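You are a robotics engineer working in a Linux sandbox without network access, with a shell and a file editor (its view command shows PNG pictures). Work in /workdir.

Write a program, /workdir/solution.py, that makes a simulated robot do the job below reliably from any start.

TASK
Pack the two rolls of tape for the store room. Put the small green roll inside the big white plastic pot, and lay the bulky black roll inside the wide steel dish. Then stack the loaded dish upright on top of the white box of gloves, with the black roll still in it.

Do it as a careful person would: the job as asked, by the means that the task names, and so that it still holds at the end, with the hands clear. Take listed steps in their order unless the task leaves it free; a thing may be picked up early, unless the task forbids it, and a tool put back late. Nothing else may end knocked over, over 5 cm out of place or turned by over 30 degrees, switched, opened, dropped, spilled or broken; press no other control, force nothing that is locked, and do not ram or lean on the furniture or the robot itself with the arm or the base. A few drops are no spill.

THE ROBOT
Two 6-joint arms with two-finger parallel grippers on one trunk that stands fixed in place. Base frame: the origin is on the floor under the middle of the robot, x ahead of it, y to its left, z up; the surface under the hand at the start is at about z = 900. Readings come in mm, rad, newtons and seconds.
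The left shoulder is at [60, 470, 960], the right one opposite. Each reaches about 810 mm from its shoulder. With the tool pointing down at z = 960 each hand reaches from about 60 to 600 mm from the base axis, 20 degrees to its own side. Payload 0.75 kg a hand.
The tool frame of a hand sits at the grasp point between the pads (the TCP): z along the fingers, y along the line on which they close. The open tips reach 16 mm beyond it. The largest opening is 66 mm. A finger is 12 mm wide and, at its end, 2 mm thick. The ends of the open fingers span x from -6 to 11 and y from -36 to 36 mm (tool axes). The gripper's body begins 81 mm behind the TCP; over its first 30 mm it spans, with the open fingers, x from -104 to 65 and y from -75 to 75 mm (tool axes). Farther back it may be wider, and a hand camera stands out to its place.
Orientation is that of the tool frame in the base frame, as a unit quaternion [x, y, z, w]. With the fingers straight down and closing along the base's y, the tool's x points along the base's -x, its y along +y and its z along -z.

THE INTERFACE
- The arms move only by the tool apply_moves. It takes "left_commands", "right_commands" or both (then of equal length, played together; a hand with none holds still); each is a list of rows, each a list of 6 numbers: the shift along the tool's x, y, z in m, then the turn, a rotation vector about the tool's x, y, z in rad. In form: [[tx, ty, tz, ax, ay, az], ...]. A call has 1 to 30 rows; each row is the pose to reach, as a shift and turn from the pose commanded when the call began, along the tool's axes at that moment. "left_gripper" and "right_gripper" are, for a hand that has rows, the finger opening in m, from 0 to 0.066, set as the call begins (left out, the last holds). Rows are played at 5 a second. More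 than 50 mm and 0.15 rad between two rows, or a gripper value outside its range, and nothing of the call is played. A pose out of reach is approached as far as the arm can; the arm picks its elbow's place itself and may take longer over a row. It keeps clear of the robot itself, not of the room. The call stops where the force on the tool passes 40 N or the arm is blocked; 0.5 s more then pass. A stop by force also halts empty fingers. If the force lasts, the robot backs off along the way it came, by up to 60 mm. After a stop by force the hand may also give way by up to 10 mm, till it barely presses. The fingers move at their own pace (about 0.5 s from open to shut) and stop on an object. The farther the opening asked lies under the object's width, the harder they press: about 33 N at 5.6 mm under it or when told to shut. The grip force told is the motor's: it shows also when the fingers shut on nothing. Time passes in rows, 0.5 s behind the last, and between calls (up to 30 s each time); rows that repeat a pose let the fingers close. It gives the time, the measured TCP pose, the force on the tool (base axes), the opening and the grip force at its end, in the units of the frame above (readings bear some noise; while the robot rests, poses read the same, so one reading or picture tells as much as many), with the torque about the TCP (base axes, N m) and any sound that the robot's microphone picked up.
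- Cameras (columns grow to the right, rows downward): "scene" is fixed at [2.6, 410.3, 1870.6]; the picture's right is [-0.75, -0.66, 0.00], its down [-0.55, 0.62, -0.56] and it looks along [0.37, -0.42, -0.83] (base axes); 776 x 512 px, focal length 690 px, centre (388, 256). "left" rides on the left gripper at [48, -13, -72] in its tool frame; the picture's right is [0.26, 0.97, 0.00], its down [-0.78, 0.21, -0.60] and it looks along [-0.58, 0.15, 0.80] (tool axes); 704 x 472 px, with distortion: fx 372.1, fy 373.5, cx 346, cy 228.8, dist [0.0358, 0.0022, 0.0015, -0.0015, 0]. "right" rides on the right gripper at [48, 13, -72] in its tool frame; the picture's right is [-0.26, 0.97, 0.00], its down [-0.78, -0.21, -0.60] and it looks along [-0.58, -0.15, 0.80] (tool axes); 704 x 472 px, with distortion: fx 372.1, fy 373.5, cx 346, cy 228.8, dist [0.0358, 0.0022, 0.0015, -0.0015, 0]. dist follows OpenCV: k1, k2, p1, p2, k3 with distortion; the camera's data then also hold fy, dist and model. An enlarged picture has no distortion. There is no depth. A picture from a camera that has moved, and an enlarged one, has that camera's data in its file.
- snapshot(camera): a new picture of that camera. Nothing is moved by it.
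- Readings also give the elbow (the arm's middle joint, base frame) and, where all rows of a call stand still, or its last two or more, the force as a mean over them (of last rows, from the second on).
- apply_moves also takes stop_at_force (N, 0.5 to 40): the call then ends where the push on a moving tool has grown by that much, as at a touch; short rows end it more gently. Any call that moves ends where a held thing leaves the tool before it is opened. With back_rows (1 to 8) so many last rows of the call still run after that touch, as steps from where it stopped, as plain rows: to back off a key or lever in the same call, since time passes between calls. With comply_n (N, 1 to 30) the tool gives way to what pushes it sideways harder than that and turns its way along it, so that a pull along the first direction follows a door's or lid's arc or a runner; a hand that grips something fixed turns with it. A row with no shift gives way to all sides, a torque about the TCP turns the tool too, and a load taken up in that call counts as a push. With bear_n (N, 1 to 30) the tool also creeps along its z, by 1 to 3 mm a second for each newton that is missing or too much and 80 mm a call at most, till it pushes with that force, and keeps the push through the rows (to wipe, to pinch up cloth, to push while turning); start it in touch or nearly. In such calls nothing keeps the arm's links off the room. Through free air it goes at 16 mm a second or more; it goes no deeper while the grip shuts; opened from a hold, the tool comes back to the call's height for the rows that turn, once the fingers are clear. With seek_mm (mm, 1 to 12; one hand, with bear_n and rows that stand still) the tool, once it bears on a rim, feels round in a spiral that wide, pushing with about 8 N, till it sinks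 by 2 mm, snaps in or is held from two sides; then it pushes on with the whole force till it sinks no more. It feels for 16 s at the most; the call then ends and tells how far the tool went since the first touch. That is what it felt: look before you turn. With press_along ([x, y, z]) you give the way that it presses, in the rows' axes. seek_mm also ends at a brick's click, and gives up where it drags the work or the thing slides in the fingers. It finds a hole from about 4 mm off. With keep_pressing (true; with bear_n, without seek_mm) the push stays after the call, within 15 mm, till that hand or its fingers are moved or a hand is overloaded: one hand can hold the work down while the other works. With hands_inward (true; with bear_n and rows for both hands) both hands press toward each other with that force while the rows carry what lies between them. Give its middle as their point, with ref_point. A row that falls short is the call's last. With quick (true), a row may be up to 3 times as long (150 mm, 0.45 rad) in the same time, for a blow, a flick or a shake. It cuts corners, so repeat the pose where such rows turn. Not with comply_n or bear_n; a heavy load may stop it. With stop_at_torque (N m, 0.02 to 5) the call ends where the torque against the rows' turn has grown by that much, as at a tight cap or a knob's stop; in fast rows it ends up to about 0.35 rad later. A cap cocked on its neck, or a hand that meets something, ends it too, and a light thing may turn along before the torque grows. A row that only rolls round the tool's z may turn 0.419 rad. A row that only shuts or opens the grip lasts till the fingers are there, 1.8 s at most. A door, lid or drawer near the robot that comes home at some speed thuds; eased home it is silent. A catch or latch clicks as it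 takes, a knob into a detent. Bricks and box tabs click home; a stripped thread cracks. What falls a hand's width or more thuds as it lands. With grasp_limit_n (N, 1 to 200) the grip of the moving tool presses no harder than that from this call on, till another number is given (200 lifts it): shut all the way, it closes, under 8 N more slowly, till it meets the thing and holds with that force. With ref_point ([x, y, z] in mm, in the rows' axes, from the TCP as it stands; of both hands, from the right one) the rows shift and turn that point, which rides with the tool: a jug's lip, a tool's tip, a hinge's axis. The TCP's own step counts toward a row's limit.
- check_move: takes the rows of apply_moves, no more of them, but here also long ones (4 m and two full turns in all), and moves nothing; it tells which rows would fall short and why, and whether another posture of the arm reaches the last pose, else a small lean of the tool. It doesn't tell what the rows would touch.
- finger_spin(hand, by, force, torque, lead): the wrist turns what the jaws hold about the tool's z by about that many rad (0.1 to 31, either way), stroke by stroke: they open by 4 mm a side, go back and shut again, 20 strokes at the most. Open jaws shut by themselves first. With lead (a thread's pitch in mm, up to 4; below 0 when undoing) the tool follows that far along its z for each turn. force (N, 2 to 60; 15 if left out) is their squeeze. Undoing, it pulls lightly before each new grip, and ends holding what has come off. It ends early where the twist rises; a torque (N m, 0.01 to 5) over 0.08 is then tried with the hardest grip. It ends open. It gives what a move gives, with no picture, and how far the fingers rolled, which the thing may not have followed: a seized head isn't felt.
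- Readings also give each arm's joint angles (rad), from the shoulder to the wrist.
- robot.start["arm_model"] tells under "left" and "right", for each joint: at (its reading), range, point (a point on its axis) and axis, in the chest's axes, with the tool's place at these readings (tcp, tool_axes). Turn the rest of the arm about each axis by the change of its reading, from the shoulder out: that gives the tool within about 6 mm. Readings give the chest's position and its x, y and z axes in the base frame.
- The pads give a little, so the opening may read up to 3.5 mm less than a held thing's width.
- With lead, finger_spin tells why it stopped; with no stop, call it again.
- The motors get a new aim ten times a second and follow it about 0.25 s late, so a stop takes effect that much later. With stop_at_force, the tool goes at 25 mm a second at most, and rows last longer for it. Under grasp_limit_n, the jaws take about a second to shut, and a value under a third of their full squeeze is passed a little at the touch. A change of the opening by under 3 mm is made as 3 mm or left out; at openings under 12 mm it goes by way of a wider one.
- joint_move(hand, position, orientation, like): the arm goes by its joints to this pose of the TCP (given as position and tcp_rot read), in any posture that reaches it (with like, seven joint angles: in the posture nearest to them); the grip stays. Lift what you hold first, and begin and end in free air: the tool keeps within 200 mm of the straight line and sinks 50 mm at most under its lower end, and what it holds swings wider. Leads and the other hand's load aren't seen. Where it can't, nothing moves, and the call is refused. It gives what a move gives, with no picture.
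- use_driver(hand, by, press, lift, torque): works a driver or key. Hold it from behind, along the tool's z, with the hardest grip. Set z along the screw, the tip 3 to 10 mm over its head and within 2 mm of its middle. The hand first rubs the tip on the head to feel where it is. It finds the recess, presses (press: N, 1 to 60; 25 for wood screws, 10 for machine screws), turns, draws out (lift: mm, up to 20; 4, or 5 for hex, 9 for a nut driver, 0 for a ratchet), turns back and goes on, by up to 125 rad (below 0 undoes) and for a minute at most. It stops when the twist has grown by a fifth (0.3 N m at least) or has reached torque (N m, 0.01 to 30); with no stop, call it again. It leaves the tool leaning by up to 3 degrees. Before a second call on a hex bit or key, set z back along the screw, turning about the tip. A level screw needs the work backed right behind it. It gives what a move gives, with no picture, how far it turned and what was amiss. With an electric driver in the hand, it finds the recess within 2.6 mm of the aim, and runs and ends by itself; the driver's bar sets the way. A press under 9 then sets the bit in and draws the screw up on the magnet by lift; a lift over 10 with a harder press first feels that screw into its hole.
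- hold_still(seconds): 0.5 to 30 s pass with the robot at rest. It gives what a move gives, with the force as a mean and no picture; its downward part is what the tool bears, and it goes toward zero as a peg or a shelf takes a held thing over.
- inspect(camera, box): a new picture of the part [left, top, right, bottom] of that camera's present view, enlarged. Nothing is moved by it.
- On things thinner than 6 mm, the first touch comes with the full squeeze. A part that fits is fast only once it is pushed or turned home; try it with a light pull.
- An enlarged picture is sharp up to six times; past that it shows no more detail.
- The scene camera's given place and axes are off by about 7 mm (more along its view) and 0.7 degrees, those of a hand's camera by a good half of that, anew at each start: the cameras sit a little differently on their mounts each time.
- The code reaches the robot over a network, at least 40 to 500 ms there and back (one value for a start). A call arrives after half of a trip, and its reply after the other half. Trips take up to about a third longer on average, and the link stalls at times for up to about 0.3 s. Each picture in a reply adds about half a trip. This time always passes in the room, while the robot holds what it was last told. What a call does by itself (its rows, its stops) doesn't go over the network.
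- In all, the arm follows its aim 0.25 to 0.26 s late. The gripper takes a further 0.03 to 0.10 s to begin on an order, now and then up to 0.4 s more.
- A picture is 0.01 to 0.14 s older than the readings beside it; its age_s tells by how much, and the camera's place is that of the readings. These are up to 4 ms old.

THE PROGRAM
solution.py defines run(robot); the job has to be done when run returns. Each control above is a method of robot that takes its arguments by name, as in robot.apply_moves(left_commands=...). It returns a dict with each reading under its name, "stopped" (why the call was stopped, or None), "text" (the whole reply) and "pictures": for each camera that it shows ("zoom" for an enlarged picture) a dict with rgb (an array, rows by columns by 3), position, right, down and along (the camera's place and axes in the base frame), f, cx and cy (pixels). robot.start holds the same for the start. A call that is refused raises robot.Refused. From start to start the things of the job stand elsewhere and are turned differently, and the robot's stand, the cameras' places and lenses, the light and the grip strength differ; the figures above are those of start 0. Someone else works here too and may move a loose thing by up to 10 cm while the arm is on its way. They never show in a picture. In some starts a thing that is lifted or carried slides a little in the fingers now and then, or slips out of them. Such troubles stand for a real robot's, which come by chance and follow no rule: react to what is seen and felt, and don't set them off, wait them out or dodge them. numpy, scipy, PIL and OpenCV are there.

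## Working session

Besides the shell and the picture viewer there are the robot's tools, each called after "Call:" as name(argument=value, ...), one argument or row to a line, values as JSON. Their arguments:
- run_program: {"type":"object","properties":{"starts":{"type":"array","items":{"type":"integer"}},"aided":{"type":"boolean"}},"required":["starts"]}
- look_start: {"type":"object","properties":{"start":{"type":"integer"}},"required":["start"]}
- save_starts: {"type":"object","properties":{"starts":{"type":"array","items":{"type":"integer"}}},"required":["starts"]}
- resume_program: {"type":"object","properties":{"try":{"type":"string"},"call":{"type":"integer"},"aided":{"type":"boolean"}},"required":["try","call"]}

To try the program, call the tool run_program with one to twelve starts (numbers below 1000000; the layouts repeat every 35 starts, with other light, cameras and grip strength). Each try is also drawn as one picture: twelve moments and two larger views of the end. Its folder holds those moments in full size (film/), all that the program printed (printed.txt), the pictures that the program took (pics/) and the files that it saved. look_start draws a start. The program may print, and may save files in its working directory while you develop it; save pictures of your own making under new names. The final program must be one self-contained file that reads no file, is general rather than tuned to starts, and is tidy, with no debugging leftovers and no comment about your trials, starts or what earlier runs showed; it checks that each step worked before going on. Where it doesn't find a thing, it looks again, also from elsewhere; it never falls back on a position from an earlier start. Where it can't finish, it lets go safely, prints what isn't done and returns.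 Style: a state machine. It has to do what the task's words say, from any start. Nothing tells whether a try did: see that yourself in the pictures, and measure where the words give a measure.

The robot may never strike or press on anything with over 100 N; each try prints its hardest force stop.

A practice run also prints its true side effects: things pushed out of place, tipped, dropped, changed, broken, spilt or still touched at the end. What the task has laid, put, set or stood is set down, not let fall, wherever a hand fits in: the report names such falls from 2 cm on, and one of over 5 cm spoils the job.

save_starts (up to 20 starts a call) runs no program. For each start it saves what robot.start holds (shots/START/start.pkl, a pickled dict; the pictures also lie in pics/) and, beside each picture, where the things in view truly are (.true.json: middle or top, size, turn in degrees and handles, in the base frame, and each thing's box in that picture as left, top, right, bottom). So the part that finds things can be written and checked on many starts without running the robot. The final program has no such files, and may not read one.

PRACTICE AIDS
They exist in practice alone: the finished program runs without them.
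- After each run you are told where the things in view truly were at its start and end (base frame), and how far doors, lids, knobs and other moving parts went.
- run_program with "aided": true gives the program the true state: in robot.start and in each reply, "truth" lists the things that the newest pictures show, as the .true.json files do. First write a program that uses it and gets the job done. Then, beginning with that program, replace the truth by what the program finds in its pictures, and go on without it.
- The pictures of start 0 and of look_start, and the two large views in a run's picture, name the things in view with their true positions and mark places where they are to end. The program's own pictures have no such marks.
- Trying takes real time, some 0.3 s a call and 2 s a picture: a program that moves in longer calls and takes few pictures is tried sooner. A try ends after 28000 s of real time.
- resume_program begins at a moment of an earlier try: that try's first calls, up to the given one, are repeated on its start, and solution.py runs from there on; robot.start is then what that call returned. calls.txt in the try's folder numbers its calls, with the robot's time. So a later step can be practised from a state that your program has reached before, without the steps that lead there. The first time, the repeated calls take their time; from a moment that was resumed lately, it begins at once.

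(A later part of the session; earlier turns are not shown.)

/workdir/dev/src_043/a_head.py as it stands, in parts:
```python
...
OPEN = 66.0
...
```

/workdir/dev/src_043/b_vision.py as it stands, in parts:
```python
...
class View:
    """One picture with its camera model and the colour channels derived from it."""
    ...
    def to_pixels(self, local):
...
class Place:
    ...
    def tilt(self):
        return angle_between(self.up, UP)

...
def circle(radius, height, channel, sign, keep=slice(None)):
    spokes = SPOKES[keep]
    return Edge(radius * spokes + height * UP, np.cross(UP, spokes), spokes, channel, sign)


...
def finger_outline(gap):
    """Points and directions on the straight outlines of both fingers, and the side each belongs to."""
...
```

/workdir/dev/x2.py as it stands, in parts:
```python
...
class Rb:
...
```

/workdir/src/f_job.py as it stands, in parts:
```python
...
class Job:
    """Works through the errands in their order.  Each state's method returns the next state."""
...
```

```bash
cd /workdir && sed -n 1,345p src/b_vision.py
```

```text
# ---------------------------------------------------------------------------------- pictures

class View:
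    """One picture with its camera model and the colour channels derived from it."""

    def __init__(self, picture, white=None):
        self.rgb = np.asarray(picture["rgb"], np.float32)
        self.origin = np.array(picture["position"], float)
        self.axes = np.array([picture["right"], picture["down"], picture["along"]], float)
        self.focal = np.array([picture["f"], picture.get("fy", picture["f"])])
        self.centre = np.array([picture["cx"], picture["cy"]])
        self.dist = np.array(picture.get("dist", np.zeros(5)), float)
        self.usable = np.ones(self.rgb.shape[:2], np.float32)
        self.white = self._bench_colour() if white is None else white
        self.credit_for_hidden = 0.6
        self._tensors = {}

    def _bench_colour(self):
        pixels = self.rgb[::4, ::4].reshape(-1, 3)
        grey = pixels.mean(axis=1)
        low, high = np.percentile(grey, [62, 92])
        return np.median(pixels[(grey >= max(low, 0.6 * high)) & (grey <= high)], axis=0) + 1.0

    @cached_property
    def channels(self):
        """Brightness and colour relative to the bench, for edges."""
        return self._mix(cv2.GaussianBlur(self.rgb, (0, 0), 0.6) / self.white.astype(np.float32))

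    @cached_property
    def tones(self):
        """The same as logarithms, for the colour of surfaces in light or shade."""
        smooth = cv2.GaussianBlur(self.rgb, (0, 0), 0.7) / self.white.astype(np.float32)
        return self._mix(np.log((smooth + 0.12) / 1.12))

    @staticmethod
    def _mix(image):
        r, g, b = cv2.split(image)
        return {"light": (r + g + b) / 3, "green": g - (r + b) / 2, "warm": r - b}

    def project(self, points):
        return self.to_pixels((np.asarray(points) - self.origin) @ self.axes.T)

    def to_pixels(self, local):
        depth = np.maximum(local[..., 2], 1.0)
        x, y = local[..., 0] / depth, local[..., 1] / depth
        if self.dist.any():
            k1, k2, p1, p2, k3 = self.dist
            r = np.minimum(x * x + y * y, 4.0)
            gain = 1 + r * (k1 + r * (k2 + r * k3))
            x, y = (x * gain + 2 * p1 * x * y + p2 * (r + 2 * x * x),
                    y * gain + 2 * p2 * x * y + p1 * (r + 2 * y * y))
        return np.stack([x, y], axis=-1) * self.focal + self.centre

    def scale_at(self, point):
        """Pixels for each mm."""
        return self.focal[0] / max((point - self.origin) @ self.axes[2], 20.0)

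    def sample(self, image, pixels, outside=None):
        flat = np.clip(pixels, -1e4, 1e4).reshape(-1, 2).astype(np.float32)
        count = len(flat)
        flat = np.resize(flat, (-(-count // 512), 512, 2))
        border = cv2.BORDER_REPLICATE if outside is None else cv2.BORDER_CONSTANT
        values = cv2.remap(image, flat, None, cv2.INTER_LINEAR, borderMode=border, borderValue=outside or 0)
        return values.reshape(-1)[:count].reshape(pixels.shape[:-1])

    def sees(self, pixels):
        return self.sample(self.usable, pixels, outside=0) > 0.99

    def without(self, solids, margin):
        """The view with the outlines of convex solids, widened by a margin in mm, marked as unusable."""
        view = copy(self)
        view.usable, view._tensors = self.usable.copy(), {}
        for solid in solids:
            local = (solid - self.origin) @ self.axes.T
            local = local[local[:, 2] > 4]
            if len(local) > 2:
                hull = cv2.convexHull(np.clip(self.to_pixels(local), -5000, 5000).round().astype(np.int32))
                width = margin * self.focal[0] / max(local[:, 2].max(), 60.0)
                cv2.fillConvexPoly(view.usable, hull, 0.0)
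                cv2.polylines(view.usable, [hull], True, 0.0, 2 * int(width) + 1)
        return view

    def edge_directions(self, blur):
        """Two images that hold the doubled direction of the local edge, near 1 long on a clear edge."""
        blur = round(blur, 1)
        if blur not in self._tensors:
            xx = yy = xy = 0
            for image in self.tones.values():
                image = cv2.GaussianBlur(image, (0, 0), 0.3 + 0.3 * blur)
                gx = cv2.Sobel(image, cv2.CV_32F, 1, 0, scale=0.125)
                gy = cv2.Sobel(image, cv2.CV_32F, 0, 1, scale=0.125)
                xx, yy, xy = xx + gx * gx, yy + gy * gy, xy + gx * gy
            xx, yy, xy = (cv2.GaussianBlur(m * self.usable, (0, 0), blur) for m in (xx, yy, xy))
            total = xx + yy + (0.012 / np.sqrt(blur)) ** 2
            self._tensors[blur] = ((xx - yy) / total, 2 * xy / total)
        return self._tensors[blur]

    def find_edges(self, pixels, normals, channel, sign, reach):
        """Offsets along the normals to the clearest edge nearby, and its contrast."""
        steps = np.arange(-reach - 1, reach + 1.01, 0.5)
        line = pixels[:, None] + steps[:, None] * normals[:, None]
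        along = np.stack([-normals[:, 1], normals[:, 0]], axis=-1)[:, None]
        values = sum(self.sample(self.channels[channel], line + k * along) for k in (-1, 0, 1)) / 3
        rise = values[:, 4:] - values[:, :-4]
        rise = np.abs(rise) if sign == 0 else rise * sign
        free = self.sees(line)
        rise = np.where(free[:, 4:] & free[:, :-4], rise, 0.0)
        steps = steps[2:-2]
        peak = np.zeros_like(rise, bool)
        peak[:, 1:-1] = (rise[:, 1:-1] >= rise[:, :-2]) & (rise[:, 1:-1] > rise[:, 2:])
        merit = np.where(peak, np.sqrt(np.maximum(rise, 0)), 0) * np.exp(-0.7 * (steps / reach) ** 2)
        best = np.clip(merit.argmax(axis=1), 1, len(steps) - 2)
        rows = np.arange(len(pixels))
        before, top, after = (rise[rows, best + k] for k in (-1, 0, 1))
        shift = np.clip(0.25 * (after - before) / np.maximum(2 * top - before - after, 1e-6), -0.25, 0.25)
        return steps[best] + shift, np.where(merit.max(axis=1) > 0, top, 0.0)


# ------------------------------------------------------------------------------------ shapes

@dataclass(frozen=True)
class Edge:
    """Points on one visible edge of a thing, and the way a channel changes along their normals."""
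    points: np.ndarray
    tangents: np.ndarray
    normals: np.ndarray
    channel: str
    sign: int


@dataclass(frozen=True)
class Patch:
    """Points on a surface; at a share of them a channel has to lie between two bounds."""
    points: np.ndarray
    channel: str
    low: float
    high: float
    share: float = 0.8


@dataclass(frozen=True)
class Place:
    """Where a thing is: the middle of its underside, its upward axis and its turn about that.

    A place from a picture also tells the share of the thing's edges in view (seen), the share of
    those that were found (outline), and that share weighted by the match of its colours (quality).
    """
    foot: np.ndarray
    up: np.ndarray
    turn: float = 0.0
    seen: float = 1.0
    outline: float = 0.0
    quality: float = 0.0

    @property
    def rotation(self):
        return turn_onto(UP, self.up) * yaw(self.turn)

    @property
    def tilt(self):
        return angle_between(self.up, UP)

    def at(self, height):
        return self.foot + height * self.up

    def to_base(self, points):
        return self.rotation.apply(points) + self.foot

    def moved(self, shift):
        return replace(self, foot=self.foot + shift)

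    def standing_at(self, height):
        return self.moved((height - self.foot[2]) * UP)

    def swung(self, turn, about):
        return replace(self, foot=about + turn.apply(self.foot - about), up=turn.apply(self.up))


SPOKES = heading(np.arange(0.0, 360.0, 5.0))


def circle(radius, height, channel, sign, keep=slice(None)):
    spokes = SPOKES[keep]
    return Edge(radius * spokes + height * UP, np.cross(UP, spokes), spokes, channel, sign)


def segment(a, b, normal, channel, sign, count):
    a, b = np.array(a, float), np.array(b, float)
    points = a + np.linspace(0.08, 0.92, count)[:, None] * (b - a)
    return Edge(points, np.tile(unit(b - a), (count, 1)), np.tile(normal, (count, 1)), channel, sign)


def ring(radius, height):
    return radius * SPOKES[::3] + height * UP


def flanks(eye, low, high, channel, sign, count):
    """The two straight outlines of a cone between the (radius, height) pairs low and high."""
    slope = (high[0] - low[0]) / (high[1] - low[1])
    cosine = (low[0] + slope * (eye[2] - low[1])) / max(np.hypot(eye[0], eye[1]), 1e-6)
    if abs(cosine) > 0.9:
        return []
    spokes = heading(bearing(eye) + np.degrees(np.arccos(cosine)) * np.array([-1, 1]))
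    return [segment(low[0] * s + low[1] * UP, high[0] * s + high[1] * UP, s, channel, sign, count) for s in spokes]


def through_opening(eye, radius, height, opening, top):
    """Which points of a circle inside a vessel can be seen through its opening."""
    points = radius * SPOKES + height * UP
    crossing = points + (eye - points) * (top - height) / max(eye[2] - height, 1.0)
    return np.hypot(crossing[:, 0], crossing[:, 1]) < opening


class Round:
    """A thing that looks the same however it is turned about its axis."""
    turns = turn_play = (0.0,)

    @cached_property
    def hull(self):
        return np.vstack([ring(self.foot_radius, 0), ring(self.radius, self.height)])

    @cached_property
    def columns(self):
        """Upright cylinders that cover the thing, as x, y, radius and height."""
        return np.array([[0, 0, self.radius, self.height]], float)


class Roll(Round):
    def __init__(self, name, radius, core, bore, height, core_edge, outline, face):
        self.name, self.radius, self.core, self.bore, self.height = name, radius, core, bore, height
        self.core_edge, self.outline, self.face = core_edge, outline, face
        self.foot_radius = radius

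    @cached_property
    def sectors(self):
        """Convex pieces that cover the wall and leave the bore free."""
        corners = list(product((self.bore, self.radius), (0, self.height)))
        return [np.vstack([radius * heading(start + np.array([0, 15, 30])) + height * UP for radius, height in corners])
                for start in range(0, 360, 30)]

    def edges(self, eye):
        facing = SPOKES @ eye - self.radius
        return [circle(self.core, self.height, *self.core_edge),
                circle(self.bore, self.height, "light", 0),
                circle(self.radius, self.height, *self.outline, facing < 0),
                circle(self.radius, 0, *self.outline, facing > 0),
                *flanks(eye, (self.radius, 0), (self.radius, self.height), *self.outline, 5)]

    def patches(self, eye):
        inner_wall = SPOKES[SPOKES @ eye < 0.4 * np.hypot(eye[0], eye[1])][::2]
        core = (self.bore + 0.6) * inner_wall + self.height * UP
        return [Patch(ring((self.core + self.radius) / 2, self.height), *self.face),
                Patch(core, "warm", 0.10, 9)]


class RollFace(Roll):
    """A roll of which only the upper face shows, as in the dish or in the hand."""

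    def edges(self, eye):
        return super().edges(eye)[:2]


class Pot(Round):
    name = "pot"
    radius, height, floor, foot_radius = 62.0, 130.0, 4.0, 54.0

    def edges(self, eye):
        slope = (self.radius - self.foot_radius) / self.height
        facing = SPOKES @ eye - self.foot_radius - slope * eye[2]
        return [circle(self.radius - 2, self.height, "light", 1),
                circle(self.radius, self.height, "light", 0),
                circle(self.foot_radius, 2, "light", -1, facing > 0),
                *flanks(eye, (self.foot_radius, 0), (self.radius - 1, self.height), "light", 0, 10)]

    def patches(self, eye):
        points = np.vstack([ring(54, self.height), ring(35, self.height)])
        return [Patch(points, "light", -0.9, 9), Patch(points, "warm", -0.10, 0.10)]


class Dish(Round):
    name = "dish"
    radius, height, floor, floor_radius, foot_radius = 74.6, 42.0, 14.0, 62.9, 62.0

    def edges(self, eye):
        inside = through_opening(eye, self.floor_radius, self.floor, self.radius - 6, self.height)
        return [circle(self.radius, self.height - 1, "light", 0),
                circle(self.floor_radius, self.floor, "light", 0, inside)]

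    def patches(self, eye):
        points = ring(68, self.height)
        return [Patch(points, "light", -9, -0.08), Patch(points, "warm", -0.15, 0.22)]


class Beaker(Round):
    """No part of the job, but a tall obstacle of clear glass, of which little shows but its dark rim."""
    name = "beaker"
    radius, height, foot_radius = 37.0, 95.0, 35.0

    def edges(self, eye):
        return [circle(35.8, self.height - 1, "light", 1), circle(33.6, self.height - 1, "light", -1),
                *flanks(eye, (34.5, 0), (34.5, self.height), "light", 0, 8)]

    def patches(self, eye):
        points = np.vstack([ring(29, self.height), ring(15, self.height), ring(42, self.height)])
        return [Patch(points, "light", -0.5, 9, 0.7), Patch(points, "warm", -0.12, 0.12, 0.7)]


class Box:
    """White, with blue print and a light blue band on its top and a dark strip round its foot."""
    name = "box of gloves"
    length, width, height = 213.0, 120.0, 66.0
    radius = 60.0
    turns, turn_play = np.arange(0.0, 360.0, 5.0), (-4.0, 0.0, 4.0)
    hull = np.array([(x, y, z) for x in (-107, 107) for y in (-61, 61) for z in (0, 66)], float)
    columns = np.array([(x, y, 33, 66) for x in (-81, -27, 27, 81) for y in (-33, 33)], float)

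    def _row(self, y, half=100.0, count=14):
        return np.array([(x, y, self.height) for x in np.linspace(-half, half, count)])

    def _sides_facing(self, eye):
        return [y for y in (-self.width / 2, self.width / 2) if eye[1] * np.sign(y) > 0.25 * eye[2]]

    def edges(self, eye):
        x, y, z = self.length / 2, self.width / 2, self.height
        across, along = np.array([0.0, 1, 0]), np.array([1.0, 0, 0])
        lines = [(y - 2.5, "light", -1), (-35.5, "light", 1), (-y, "warm", -1)]
        return ([segment((-x, at, z), (x, at, z), across, channel, sign, 24) for at, channel, sign in lines]
                + [segment((s * x, -y, z), (s * x, y, z), s * along, "light", 0, 14) for s in (-1, 1)]
                + [segment((s * x, -y, z), (s * x, -37, z), s * along, "warm", 1, 5) for s in (-1, 1)]
                + [segment((s * 85, -13, z), (s * 85, 0, z), s * along, "warm", 1, 5) for s in (-1, 1)]
                + [segment((-x, at, 7), (x, at, 7), UP, "light", 1, 16) for at in self._sides_facing(eye)])

    def patches(self, eye):
        blank = np.vstack([self._row(-28.0), self._row(33.0), self._row(10.0, count=10)])
        margins = np.vstack([self._row(y, half, count=2) for y in (-9, -1) for half in (92, 99)])
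        return [Patch(np.vstack([self._row(-44.0, count=6), self._row(-55.0, count=7)]), "warm", -9, -0.07),
                Patch(self._row(-5.0, 82.0, count=19), "warm", -9, -0.15, 0.45),
                Patch(blank, "warm", -0.17, 0.08), Patch(blank, "light", -0.35, 9),
                Patch(margins, "warm", -0.17, 0.08, 0.9)]


GREEN = Roll("green roll", 31.0, 20.5, 17.3, 19.0, ("green", 1), ("green", -1), ("green", 0.16, 9))
BLACK_LOOKS = ("black roll", 57.5, 41.0, 38.0, 48.0, ("warm", -1), ("light", 1), ("light", -9, -0.55))
BLACK, BLACK_FACE = Roll(*BLACK_LOOKS), RollFace(*BLACK_LOOKS)
```

```bash
cd /workdir && sed -n 346,580p src/b_vision.py
```

```text
POT, DISH, BOX, BEAKER = Pot(), Dish(), Box(), Beaker()


# ----------------------------------------------------------------------------------- fitting

def in_picture(view, place, points, tangents, normals):
    """Pixels of edge points and their unit normals in the picture."""
    rotation = place.rotation
    world = rotation.apply(points) + place.foot
    pixels = view.project(world)
    along = unit(view.project(world + 0.5 * rotation.apply(tangents)) - pixels + 1e-9)
    across = np.stack([along[:, 1], -along[:, 0]], axis=-1)
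    outward = view.project(world + 0.5 * rotation.apply(normals)) - pixels
    return pixels, across * np.where((across * outward).sum(axis=1) < 0, -1, 1)[:, None]


def visible_edges(view, shape, place):
    eye = place.rotation.inv().apply(view.origin - place.foot)
    return [edge for edge in shape.edges(eye) if len(edge.points)]


def colour_match(view, shape, place, shifts):
    """For each shift of the thing, how well the colours of its surfaces agree, from 0 to 1."""
    rotation = place.rotation
    match = np.ones(len(shifts))
    for patch in shape.patches(rotation.inv().apply(view.origin - place.foot)):
        likely = match > 0.1
        if not likely.any():
            break
        pixels = view.project(rotation.apply(patch.points) + place.foot + shifts[likely, None])
        values = view.sample(view.tones[patch.channel], pixels)
        agree = np.clip(np.minimum(values - patch.low, patch.high - values) / 0.08 + 0.5, 0, 1)
        seen = view.sees(pixels)
        agreeing = (agree * seen).sum(axis=1) / patch.share + view.credit_for_hidden
        match[likely] *= np.minimum(agreeing / (seen.sum(axis=1) + 1), 1)
    return match


def search(view, shape, near, span, step, turns=None):
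    """Try a grid of level shifts round a place; gives (score, place) for the best of each turn."""
    line = np.arange(-span, span + step / 2, step)
    shifts = np.stack([*np.meshgrid(line, line), np.zeros((len(line), len(line)))], axis=-1).reshape(-1, 3)
    cosines, sines = view.edge_directions(float(np.clip(0.55 * step * view.scale_at(near.foot), 1.0, 5.0)))
    results = []
    for turn in [near.turn] if turns is None else turns:
        place = replace(near, turn=turn)
        colour = colour_match(view, shape, place, shifts)
        likely = colour > max(0.4 * colour.max(), 0.15)
        if not likely.any():
            continue
        edges = visible_edges(view, shape, place)
        points, tangents, normals = (np.vstack([getattr(e, part)[::2] for e in edges])
                                     for part in ("points", "tangents", "normals"))
        _, n = in_picture(view, place, points, tangents, normals)
        pixels = view.project(place.rotation.apply(points) + place.foot + shifts[likely, None])
        agree = (view.sample(cosines, pixels) * (n[:, 0] ** 2 - n[:, 1] ** 2)
                 + view.sample(sines, pixels) * 2 * n[:, 0] * n[:, 1])
        seen = view.sees(pixels)
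        score = (agree * seen).sum(axis=1) / (0.7 * seen.sum(axis=1) + 0.3 * len(points)) * colour[likely]
        results.append((score.max(), replace(place, foot=place.foot + shifts[likely][score.argmax()])))
    return results


def refine(view, shape, start, height_play, tilt_play, reach=5.0):
    """Fit the thing's edges to the picture; height and tilt are held near the start by their play."""
    pivot = start.at(shape.height)
    base = start.rotation

    def place_of(x):
        rotation = Rot.from_rotvec([x[3], x[4], 0], degrees=True) * base
        up = rotation.apply(UP)
        return Place(pivot + x[:3] - shape.height * up, up, start.turn + x[5])

    plays = np.array([100, 100, height_play, tilt_play, tilt_play, 30 if shape is BOX else 1e-2])
    scale = view.scale_at(pivot)
    slack = max(0.35 * scale, 0.7)
    x = np.zeros(6)
    for share in (1.0, 0.7, 0.45, 0.3, 0.2):
        place = place_of(x)
        points, targets, normals, weights, seen = [], [], [], [], []
        for edge in visible_edges(view, shape, place):
            pixels, n = in_picture(view, place, edge.points, edge.tangents, edge.normals)
            offset, contrast = view.find_edges(pixels, n, edge.channel, edge.sign, max(share * reach * scale, 2.0))
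            points.append(edge.points)
            targets.append(pixels + offset[:, None] * n)
            normals.append(n)
            seen.append(view.sees(pixels))
            weights.append(np.clip(contrast / 0.02 - 0.3, 0, 1) * seen[-1])
        points, targets, normals, weights, seen = map(np.concatenate, (points, targets, normals, weights, seen))

        def misses(x):
            trial = place_of(x)
            return ((view.project(trial.rotation.apply(points) + trial.foot) - targets) * normals).sum(axis=1)

        for _ in range(4):
            miss = misses(x)
            slopes = np.stack([(misses(x + 0.01 * e) - miss) / 0.01 for e in np.eye(6)], axis=-1)
            trust = weights / (1 + (miss / (slack * (1 + 3 * share ** 2))) ** 2) / (3 * slack) ** 2
            x = x - np.linalg.solve(slopes.T @ (slopes * trust[:, None]) + np.diag(plays ** -2.0),
                                    slopes.T @ (trust * miss) + x / plays ** 2)
    place = place_of(x)
    outline = (weights * (np.abs(misses(x)) < 1.5 * slack)).sum() / max(seen.sum(), 30)
    colour = colour_match(view, shape, place, np.zeros((1, 3)))[0]
    return replace(place, seen=seen.mean(), outline=outline, quality=outline * colour)


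def locate(view, shape, near, span, height_play=6.0, tilt_play=3.0, turns=None):
    """The best fit of a thing within a span of where it is expected, or None."""
    step = float(np.clip(span / 14, 2.0, 4.0))
    found = sorted(search(view, shape, near, span, step, turns), key=lambda result: -result[0])
    fits = [refine(view, shape, place, height_play, tilt_play) for _, place in found[:2]]
    return max(fits, key=lambda place: place.quality, default=None)


def survey(view, shape, height=BENCH_Z):
    """Candidates for a thing anywhere on the reachable part of the bench, the best first."""
    found = []
    for x in (280, 420, 560, 700):
        for y in range(-560, 561, 140):
            near = Place(np.array([x, y, height], float), UP)
            found += search(view, shape, near, 72, 6.0 if shape is BOX else 3.0, shape.turns)
    best = []
    for _, place in sorted(found, key=lambda result: -result[0]):
        if len(best) < 3 and all(apart(place.foot, other.foot) > 25 for other in best):
            best.append(place)
    return best


def clutter(view, front):
    """Columns beyond a front line where the picture leaves room for something to stand, as no bare bench shows."""
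    light = cv2.GaussianBlur(view.tones["light"], (0, 0), 0.8)
    slope = np.hypot(cv2.Sobel(light, cv2.CV_32F, 1, 0), cv2.Sobel(light, cv2.CV_32F, 0, 1)) / 8
    tinted = np.maximum(np.abs(view.tones["green"]), np.abs(view.tones["warm"])) > 0.12
    busy = (((slope > 0.022) | tinted | (light < -0.6)) & (view.usable > 0)).astype(np.uint8)
    size = int(60 * view.scale_at(np.array([500.0, 0.0, BENCH_Z]))) | 1
    busy = cv2.morphologyEx(busy, cv2.MORPH_CLOSE, cv2.getStructuringElement(cv2.MORPH_ELLIPSE, (size, size)))
    cells = np.stack(np.meshgrid(np.arange(front, 850, 14.0), np.arange(-700, 700, 14.0),
                                 BENCH_Z + np.arange(10, 131, 10.0), indexing="ij"), axis=-1)
    covered = view.sample(busy * view.usable, view.project(cells), outside=0) > 0.5
    heights = 10 * np.logical_and.accumulate(covered, axis=2).sum(axis=2).astype(np.uint8)
    heights = cv2.morphologyEx(heights, cv2.MORPH_OPEN, np.ones((3, 3), np.uint8))
    keep = heights >= 40
    return np.column_stack([cells[keep][:, 0, :2], np.full(keep.sum(), 10.0), BENCH_Z + heights[keep]])


def room(points, columns):
    """For each point its distance from the nearest of some upright cylinders; below 0 inside one."""
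    beside = apart(points[:, None], columns) - columns[:, 2]
    above = points[:, None, 2] - columns[:, 3]
    outside = np.hypot(np.maximum(beside, 0), np.maximum(above, 0))
    return (outside + np.minimum(np.maximum(beside, above), 0)).min(axis=1, initial=500.0)


# ---------------------------------------------------------------------- the hand in its camera

def finger_point(side, gap, x, y, z):
    """A point of one finger in the tool frame; y counts outward from the inner face of its tip."""
    return np.array([x, side * (gap / 2 + y), z])


def finger_outline(gap):
    """Points and directions on the straight outlines of both fingers, and the side each belongs to."""
    ridges = [((8.2, 2.8, 16), (13.6, 13.5, -10), 12), ((-0.5, 0, 16), (7.3, 0, 16), 6),
              ((-14.5, 3.5, -21), (-1.4, 0, 16), 12)]
    points, directions, sides = [], [], []
    for side in (-1, 1):
        for a, b, count in ridges:
            edge = segment(finger_point(side, gap, *a), finger_point(side, gap, *b), UP, "light", 1, count)
            points.append(edge.points)
            directions.append(edge.tangents)
            sides += [side] * count
    return np.vstack(points), np.vstack(directions), np.array(sides)


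def finger_solids(gap):
    """Convex pieces that cover the fingers."""
    levels = [(16, -1.4, 8.2, 0, 2.8), (-30, -17.8, 17.8, 4.3, 23), (-38, -21, 23, 5, 27),
              (-47, -24, 28.5, 6, 28), (-56, -26, 26, 6.5, 28)]
    return [np.array([finger_point(side, gap, x, y, z) for z, x0, x1, y0, y1 in levels[k:k + 2]
                      for x in np.linspace(x0, x1, 4) for y in (y0, y1)])
            for side in (-1, 1) for k in range(len(levels) - 1)]


class HandCamera:
    """A hand's camera, whose place on its mount is measured from the fingers that it sees."""

    def __init__(self, side):
        self.nominal = np.array([48.3, -12.9 * side, -72.0])
        self.axes = np.array([[0.256 * side, 0.9667, 0], [-0.7755, 0.2054 * side, -0.597],
                              [-0.5772, 0.1527 * side, 0.8023]])
        self.origin, self.quality = self.nominal, 0.3
        self.brightest, self.white = 0, None

    @property
    def measured(self):
        return self.quality > 0.8

    def calibrate(self, picture):
        """The open fingers are dark, so they stand out in the brightest that each pixel has shown so far."""
        self.brightest = np.maximum(self.brightest, picture["rgb"])
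        view = View({**picture, "rgb": self.brightest})
        points, directions, sides = finger_outline(OPEN)
        origin = self.nominal

        def pixels_of(origin, points=points):
            return view.to_pixels((points - origin) @ self.axes.T)

        for reach in (45, 25, 12, 5, 3):
            pixels = pixels_of(origin)
            along = unit(pixels_of(origin, points + directions) - pixels)
            normals = sides[:, None] * np.stack([along[:, 1], -along[:, 0]], axis=-1)
            offset, contrast = view.find_edges(pixels, normals, "light", 1, reach)
            targets, clear = pixels + offset[:, None] * normals, contrast > 0.1

            def misses(origin):
                return np.r_[((pixels_of(origin) - targets) * normals).sum(axis=1) * clear, (origin - self.nominal) / 6]

            origin = least_squares(misses, origin, loss="cauchy", f_scale=max(reach / 6, 1)).x
        good = clear & (np.abs(misses(origin)[:-3]) < 1.2)
        quality = min(good[sides == side].mean() for side in (-1, 1))
        if quality > self.quality and np.linalg.norm(origin - self.nominal) < 15:
            self.origin, self.quality = origin, quality

    def view(self, picture, position, rotation, gap):
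        """A picture seen from a pose of the hand.  Shut fingers hide too much of the bench to judge its colour."""
        wide_open = gap > OPEN - 0.6
        if wide_open and self.quality < 0.95:
            self.calibrate(picture)
        view = View(picture, None if wide_open else self.white)
        self.white = view.white
        view.origin = position + rotation.apply(self.origin)
        view.axes = rotation.apply(self.axes)
        fingers = [position + rotation.apply(solid) for solid in finger_solids(gap)]
        return view.without(fingers, 1.0 if self.measured else 5.0)
```

```bash
cd /workdir && python - <<'EOF'
import cv2,numpy as np,glob
fs=['runs/046_start20027/pics/%s.png'%n for n in ('000_left','000_right','257_left','264_left')]
ims=[cv2.resize(cv2.imread(f),(640,429)) for f in fs]
cv2.imwrite('view/a.png',np.vstack([np.hstack(ims[:2]),np.hstack(ims[2:])]))
EOF
sed -n '1,/PREVIEW black/p' runs/046_start20027/trace.txt | grep -v "feel\|hold gap\|zoom" | cut -c1-150 | head -60
```

```text
[0] t0 SURVEY green roll left 
   scene black roll [ 386.  -266.4  900. ] tilt0.0 q0.93 o1.00 s0.38 
   [5] search dish none
   scene box of gloves [525.   75.9 900. ] tilt0.0 q0.90 o0.90 s0.47 
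   scene pot [362.3 167.2 900. ] tilt0.0 q0.86 o0.86 s1.00 
   [7] search green roll none
   scene dish [344.9 -71.1 900. ] tilt0.0 q0.64 o0.69 s0.51 
   [12] search green roll none
   glass [[536.4 410.   37.  995. ]] None
[12] t18 SEARCH green roll left 
   [20] hand green roll [414.5 314.2 891.6] tilt1.4 q0.96 o0.96 s1.00 near [408. 313. 900.] 
   [20] hand green roll [748.  332.  905.9] tilt4.1 q0.36 o0.36 s1.00 near [760. 331. 900.] 
   [20] hand green roll [618.3 158.7 900. ] tilt0.0 q0.01 o0.03 s0.08 near [608. 161. 900.] 
   [22] hand green roll [408.2 308.2 897.3] tilt1.8 q0.97 o0.97 s1.00 near [413.8 307.  891.6] 
[22] t45 SURVEY green roll left 
   [24] search green roll none
   glass [[536.5 410.1  37.  995. ]] None
[24] t48 PREVIEW green roll left 
   [26] hand green roll [407.7 309.1 897.6] tilt4.5 q0.87 o0.87 s1.00 near [408.6 301.9 897.6] 
   [28] hand green roll [413.6 294.2 896. ] tilt2.3 q0.90 o0.90 s1.00 near [412.3 294.2 894.8] 
   [30] hand green roll [409.  299.9 897.9] tilt0.4 q0.94 o0.94 s1.00 near [408.7 300.2 897.3] 
   [31] search green roll none
   shift [0. 0. 0.]
   [33] hand pot [377.8 159.5 898.8] tilt0.7 q1.00 o1.00 s0.89 near [362.3 167.2 900. ] 
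   [35] hand pot [381.2 160.2 899.3] tilt0.5 q0.75 o0.75 s0.92 near [381.1 161.  899.4] 
   [38] hand pot [380.8 166.  897.6] tilt1.6 q0.72 o0.72 s0.97 near [380.7 162.8 899.1] 
   shift [14.2 -8.1  0. ]
[39] t85 PICK green roll left 
   plan 1 Stance(azimuth=135, side=1, pitch=0)
   [42] hand green roll [408.2 299.3 896.9] tilt0.7 q0.95 o0.95 s1.00 near [409.1 301.1 898.1] 
   [44] hand green roll [409.3 300.8 898.5] tilt0.4 q0.96 o0.96 s1.00 near [409.2 301.4 897.6] 
   [46] hand green roll [408.8 302.  897.3] tilt0.8 q0.88 o0.88 s1.00 near [408.9 301.9 898.4] 
   plan 0 Stance(azimuth=30, side=-1, pitch=0)
   [50] hand green roll [408.8 300.1 900.2] tilt0.7 q0.90 o0.90 s0.90 near [409.4 299.3 896.8] 
   [56] last green roll [408.7 301.1 899.8] tilt0.1 q0.85 o0.85 s0.73 d [-0.2  0.3 -0.3]
   gap 13.1 grip 26 [429.3 316.6 922.2]
[62] t132 CARRY green roll left Stance(azimuth=30, side=-1, pitch=0)
   glance [-12.5 -21.7   0. ]
[65] t138 AIM green roll left 
   [66] confirm pot [377.8 161.2 898.4] tilt0.1 q0.73 o0.73 s0.39 aim [376.4 159.  900. ] 28 
[69] t144 SET_DOWN green roll left Stance(azimuth=0, side=-1, pitch=0)
   gap 21.1 grip 0 [386.9 164.7 959. ]
[82] t169 CHECK green roll left 
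[84] t171 SURVEY green roll left 
   glass [[550.5 401.7  37.  995. ]] None
[86] t175 PREVIEW black roll right 
```

View /workdir/view/a.png

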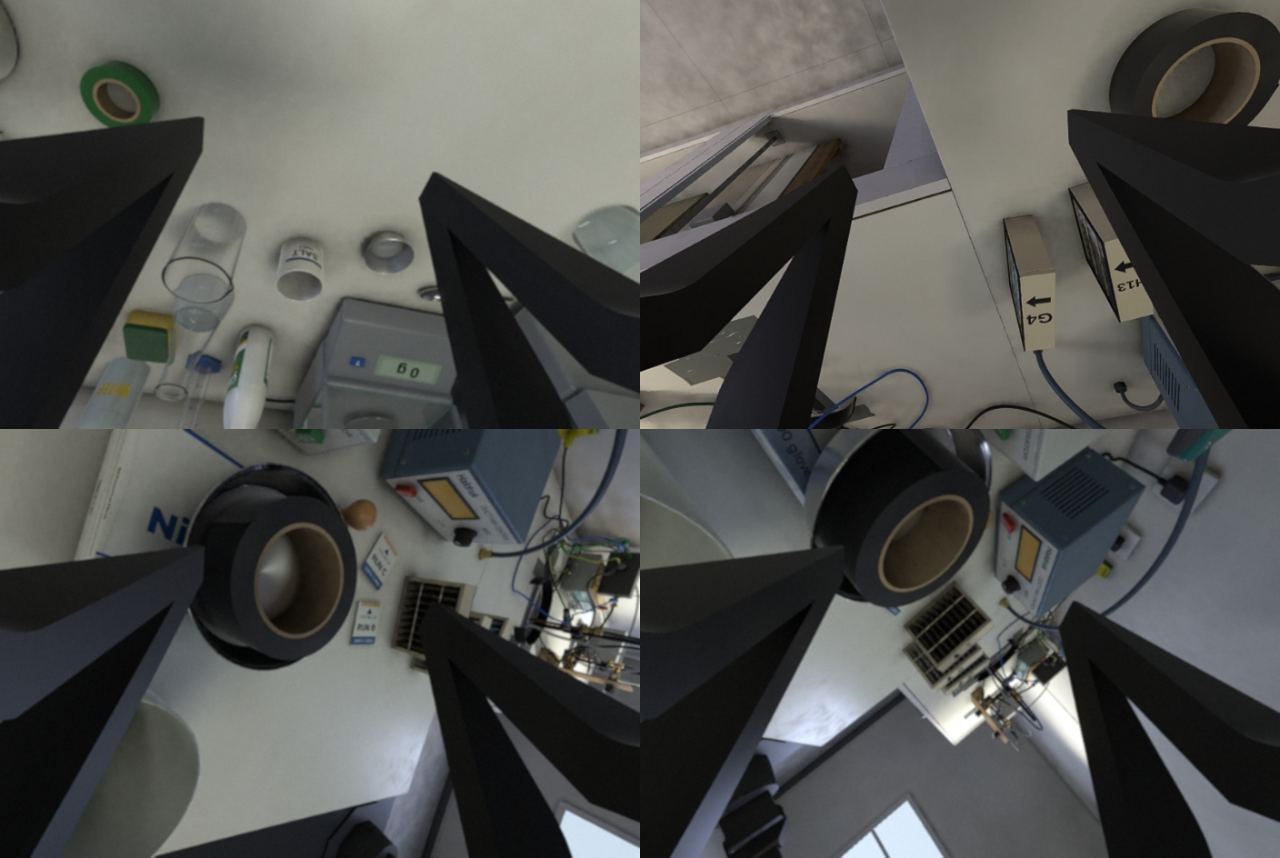

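```bash
cd /workdir && cat > dev/x8.py <<'EOF'
import re,glob,collections,numpy as np
rows=collections.defaultdict(list)
for f in sorted(glob.glob('/workdir/runs/0[2-9]*/trace.txt')):
    if int(f.split('/')[-2][:3])<25: continue
    st=''
    for l in open(f):
        m=re.match(r'\[\d+\] t\d+ (\w+)',l)
        if m: st=m[1]
        m=re.match(r'\s+\[\d+\] hand (.*?) \[(.*?)\] tilt(\S+) q(\S+) o(\S+) s(\S+) near \[(.*?)\](.*)',l)
        if m and st!='SEARCH':
            p=np.array(m[2].split(),float); n=np.array(m[7].split(),float)
            rows[m[1]].append((float(m[4]),float(m[6]),float(m[3]),np.linalg.norm((p-n)[:2]),p[2]-n[2],st,f.split('/')[-2],p[:2].round(),m[8].strip()))
for k,v in rows.items():
    q=np.array([r[0] for r in v]); print(k,len(v),np.percentile(q,[1,2,5,10,25,50]).round(2))
    for r in sorted(v,key=lambda r:r[0]):
        if 0.4<r[0]<(0.74 if k in('dish',) else 0.68): print('    q%.2f s%.2f tilt%.1f d%.0f dz%.0f'%r[:5],*r[5:])
EOF
python dev/x8.py
```

```text
green roll 323 [0.88 0.9  0.93 0.95 0.97 0.98]
dish 232 [0.31 0.36 0.43 0.71 0.85 0.91]
    q0.41 s0.63 tilt2.2 d100 dz4 PREVIEW 029_start4230 [ 625. -278.] TRUE [390.0, 20.0] z900.0 t0
    q0.42 s1.00 tilt6.8 d28 dz-11 PREVIEW 029_start4230 [ 571. -306.] TRUE [390.0, 20.0] z900.0 t0
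    q0.42 s0.99 tilt2.7 d27 dz-6 PREVIEW 029_start4230 [ 573. -252.] TRUE [390.0, 20.0] z900.0 t0
    q0.44 s0.17 tilt3.3 d8 dz7 CHECK 030_start12 [562.  -1.] TRUE [569.0, 9.0] z966.0 t0
    q0.53 s0.47 tilt12.1 d73 dz-3 PREVIEW 029_start4230 [575. 173.] TRUE [390.0, 20.0] z900.0 t0
    q0.54 s0.33 tilt5.7 d48 dz12 PREVIEW 046_start20015 [601. 174.] 
    q0.57 s0.48 tilt3.1 d22 dz3 PREVIEW 046_start20015 [638. 203.] 
    q0.59 s0.51 tilt4.6 d41 dz-8 CHECK 044_start26 [553. -77.] TRUE [547.0, -27.0] z966.0 t0
    q0.60 s0.18 tilt0.9 d6 dz1 CHECK 044_start32 [627. -48.] TRUE [627.0, -53.0] z966.0 t0
    q0.61 s0.26 tilt2.4 d19 dz-0 CHECK 044_start26 [543. -46.] TRUE [547.0, -27.0] z966.0 t0
    q0.63 s0.18 tilt8.5 d3 dz-1 CHECK 046_start20027 [530.  66.] 
    q0.68 s0.20 tilt1.9 d9 dz1 CHECK 044_start32 [622. -54.] TRUE [627.0, -53.0] z966.0 t0
    q0.70 s0.93 tilt0.9 d2 dz1 PREVIEW 035_start4215 [315. -83.] 
    q0.71 s0.95 tilt3.0 d2 dz3 PREVIEW 028_start4204 [373. -95.] 
    q0.71 s0.93 tilt3.9 d8 dz-1 PREVIEW 046_start20027 [366. -76.] 
    q0.73 s0.95 tilt0.3 d3 dz-1 PREVIEW 032_start4230 [392.  17.] TRUE [390.0, 20.0] z900.0 t0
black roll 790 [0.43 0.65 0.87 0.91 0.95 0.99]
    q0.45 s0.26 tilt2.0 d16 dz2 PICK 030_start58 [ 325. -351.] TRUE [341.0, -307.0] z900.0 t0
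    q0.47 s0.75 tilt0.2 d1 dz0 PICK 027_start5 [ 338. -260.] TRUE [339.0, -260.0] z900.0 t0
    q0.50 s0.76 tilt0.3 d0 dz-0 PICK 027_start5 [ 334. -262.] TRUE [335.0, -263.0] z900.0 t0
    q0.51 s0.78 tilt0.1 d1 dz-0 PICK 027_start2 [ 317. -317.] TRUE [315.0, -313.0] z900.0 t0
    q0.51 s0.85 tilt0.3 d2 dz2 PICK 044_start20 [297. -57.] TRUE [299.0, -56.0] z914.0 t0
    q0.55 s1.00 tilt1.1 d6 dz0 CHECK 025_start3025 [315. -80.] TRUE [315.0, -82.0] z914.0 t0
    q0.58 s1.00 tilt1.6 d5 dz-1 PICK 043_start26 [ 314. -190.] TRUE [309.0, -182.0] z914.0 t0
    q0.65 s0.14 tilt0.5 d15 dz0 PICK 030_start4208 [455. 104.] TRUE [462.0, 99.0] z914.0 t0
    q0.65 s1.00 tilt1.7 d4 dz-1 PICK 043_start26 [ 312. -196.] TRUE [307.0, -188.0] z914.0 t0
box of gloves 112 [0.45 0.55 0.7  0.75 0.86 0.9 ]
    q0.44 s0.22 tilt8.6 d8 dz8 PREVIEW 046_start20027 [548.  64.] 
    q0.52 s0.31 tilt2.0 d9 dz-1 PREVIEW 046_start20027 [544.  71.] 
    q0.67 s0.99 tilt1.8 d18 dz8 PREVIEW 030_start4208 [655.  62.] TRUE [641.0, 59.0] z900.0 t0
pot 25 [0.44 0.51 0.68 0.7  0.74 0.77]
    q0.67 s1.00 tilt2.0 d8 dz-3 PREVIEW 036_start4232 [458. 138.] 
```

```bash
cd /workdir && export OMP_NUM_THREADS=1 OPENBLAS_NUM_THREADS=1; cat > dev/x9.py <<'EOF'
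import sys; A=sys.argv[1:]; sys.argv=sys.argv[:1]
exec(open('/workdir/dev/x2.py').read().split("if __name__")[0])
np.set_printoptions(precision=1)
for s in [int(a) for a in A] or sorted(map(int,os.listdir('/workdir/shots'))):
    job=Job(Rb(s)); st=job.link.robot.start
    print(s,*['%s q%.2f %s gap%.1f f%.0f'%(a.name,a.camera.quality,a.camera.origin-a.camera.nominal,a.gap,st['pictures'][a.name]['f']) for a in job.arms])
EOF
python dev/x9.py > /tmp/cal.txt; grep 20027 /tmp/cal.txt; awk '{print $3}' /tmp/cal.txt | sort | head -25 | tr '\n' ' '; echo; sort -k3,3 /tmp/cal.txt | head -12
```

```text
20027 left q0.47 [ 0.7 -1.   1.2] gap66.0 f372 right q0.40 [ 0.8 -0.4 -1.6] gap66.0 f372
q0.37 q0.40 q0.40 q0.40 q0.40 q0.40 q0.43 q0.43 q0.43 q0.47 q0.47 q0.50 q0.50 q0.53 q0.60 q0.63 q0.63 q0.70 q0.70 q0.73 q0.77 q0.77 q0.80 q0.83 q0.83 
20026 left q0.37 [-1.9  2.6  2. ] gap66.0 f372 right q0.50 [-4.   0.5 -3.5] gap66.0 f372
13 left q0.40 [-2.5 -0.6  1.9] gap66.0 f372 right q1.00 [ 3.2  0.9 -6.2] gap66.0 f372
20038 left q0.40 [ 0.1  1.  -4.5] gap66.0 f372 right q0.73 [-1.2  1.8  1.9] gap66.0 f372
20069 left q0.40 [ 0.1 -2.2  0.1] gap66.1 f372 right q0.93 [-0.2  0.3  3.9] gap66.1 f372
20111 left q0.40 [ 1.3  0.2 -7.9] gap66.0 f372 right q0.60 [ 5.6 -2.7 -4.8] gap66.0 f372
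20115 left q0.40 [2.5 1.4 1.3] gap66.1 f372 right q0.57 [0.9 0.3 5.2] gap66.1 f372
20009 left q0.43 [ 3.8 -1.7 -4.2] gap66.0 f372 right q0.40 [ 4.7  2.4 -4.8] gap66.0 f372
20056 left q0.43 [-2.7 -4.7  1.1] gap65.9 f372 right q1.00 [-0.5  0.5  1.6] gap65.9 f372
20058 left q0.43 [ 1.8  1.3 -2.8] gap66.0 f372 right q0.77 [-0.9 -0.1  1.6] gap66.0 f372
20027 left q0.47 [ 0.7 -1.   1.2] gap66.0 f372 right q0.40 [ 0.8 -0.4 -1.6] gap66.0 f372
29 left q0.47 [-0.7 -1.7 -2.2] gap66.0 f372 right q0.53 [-2.5  2.1  0.2] gap66.0 f372
20004 left q0.50 [ 4.9  0.1 -7.9] gap66.0 f372 right q1.00 [-2.7  3.4  0.1] gap66.0 f372
```

```bash
cd /workdir && export OMP_NUM_THREADS=1 OPENBLAS_NUM_THREADS=1; cat > dev/x10.py <<'EOF'
import sys; A=sys.argv[1:]; sys.argv=sys.argv[:1]
exec(open('/workdir/dev/x2.py').read().split("if __name__")[0])
tiles=[]
for a in A:
    s,side=a.split(':'); job=Job(Rb(int(s))); arm=job.arms[side=='r']; pic=job.link.robot.start['pictures'][arm.name]
    v=View(pic); im=cv2.resize(np.ascontiguousarray(pic['rgb'][:,:,::-1]),None,fx=2,fy=2,interpolation=cv2.INTER_CUBIC)
    im=(255*(im/255.)**0.6).astype(np.uint8)
    P,D,S=finger_outline(OPEN)
    for o,c in ((arm.camera.origin,(0,0,255)),):
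        for p in v.to_pixels((P-o)@arm.camera.axes.T): cv2.circle(im,tuple(int(round(2*x+.5)) for x in p),2,c,-1)
    tiles.append(im[160:800,:1408]); print(a,arm.camera.quality,arm.camera.origin-arm.camera.nominal)
cv2.imwrite('/workdir/view/a.png',np.vstack(tiles))
EOF
python dev/x10.py 20027:l 20026:l
```

```text
20027:l 0.4666666666666667 [ 1. -1.  1.]
20026:l 0.36666666666666664 [-2.  3.  2.]
```

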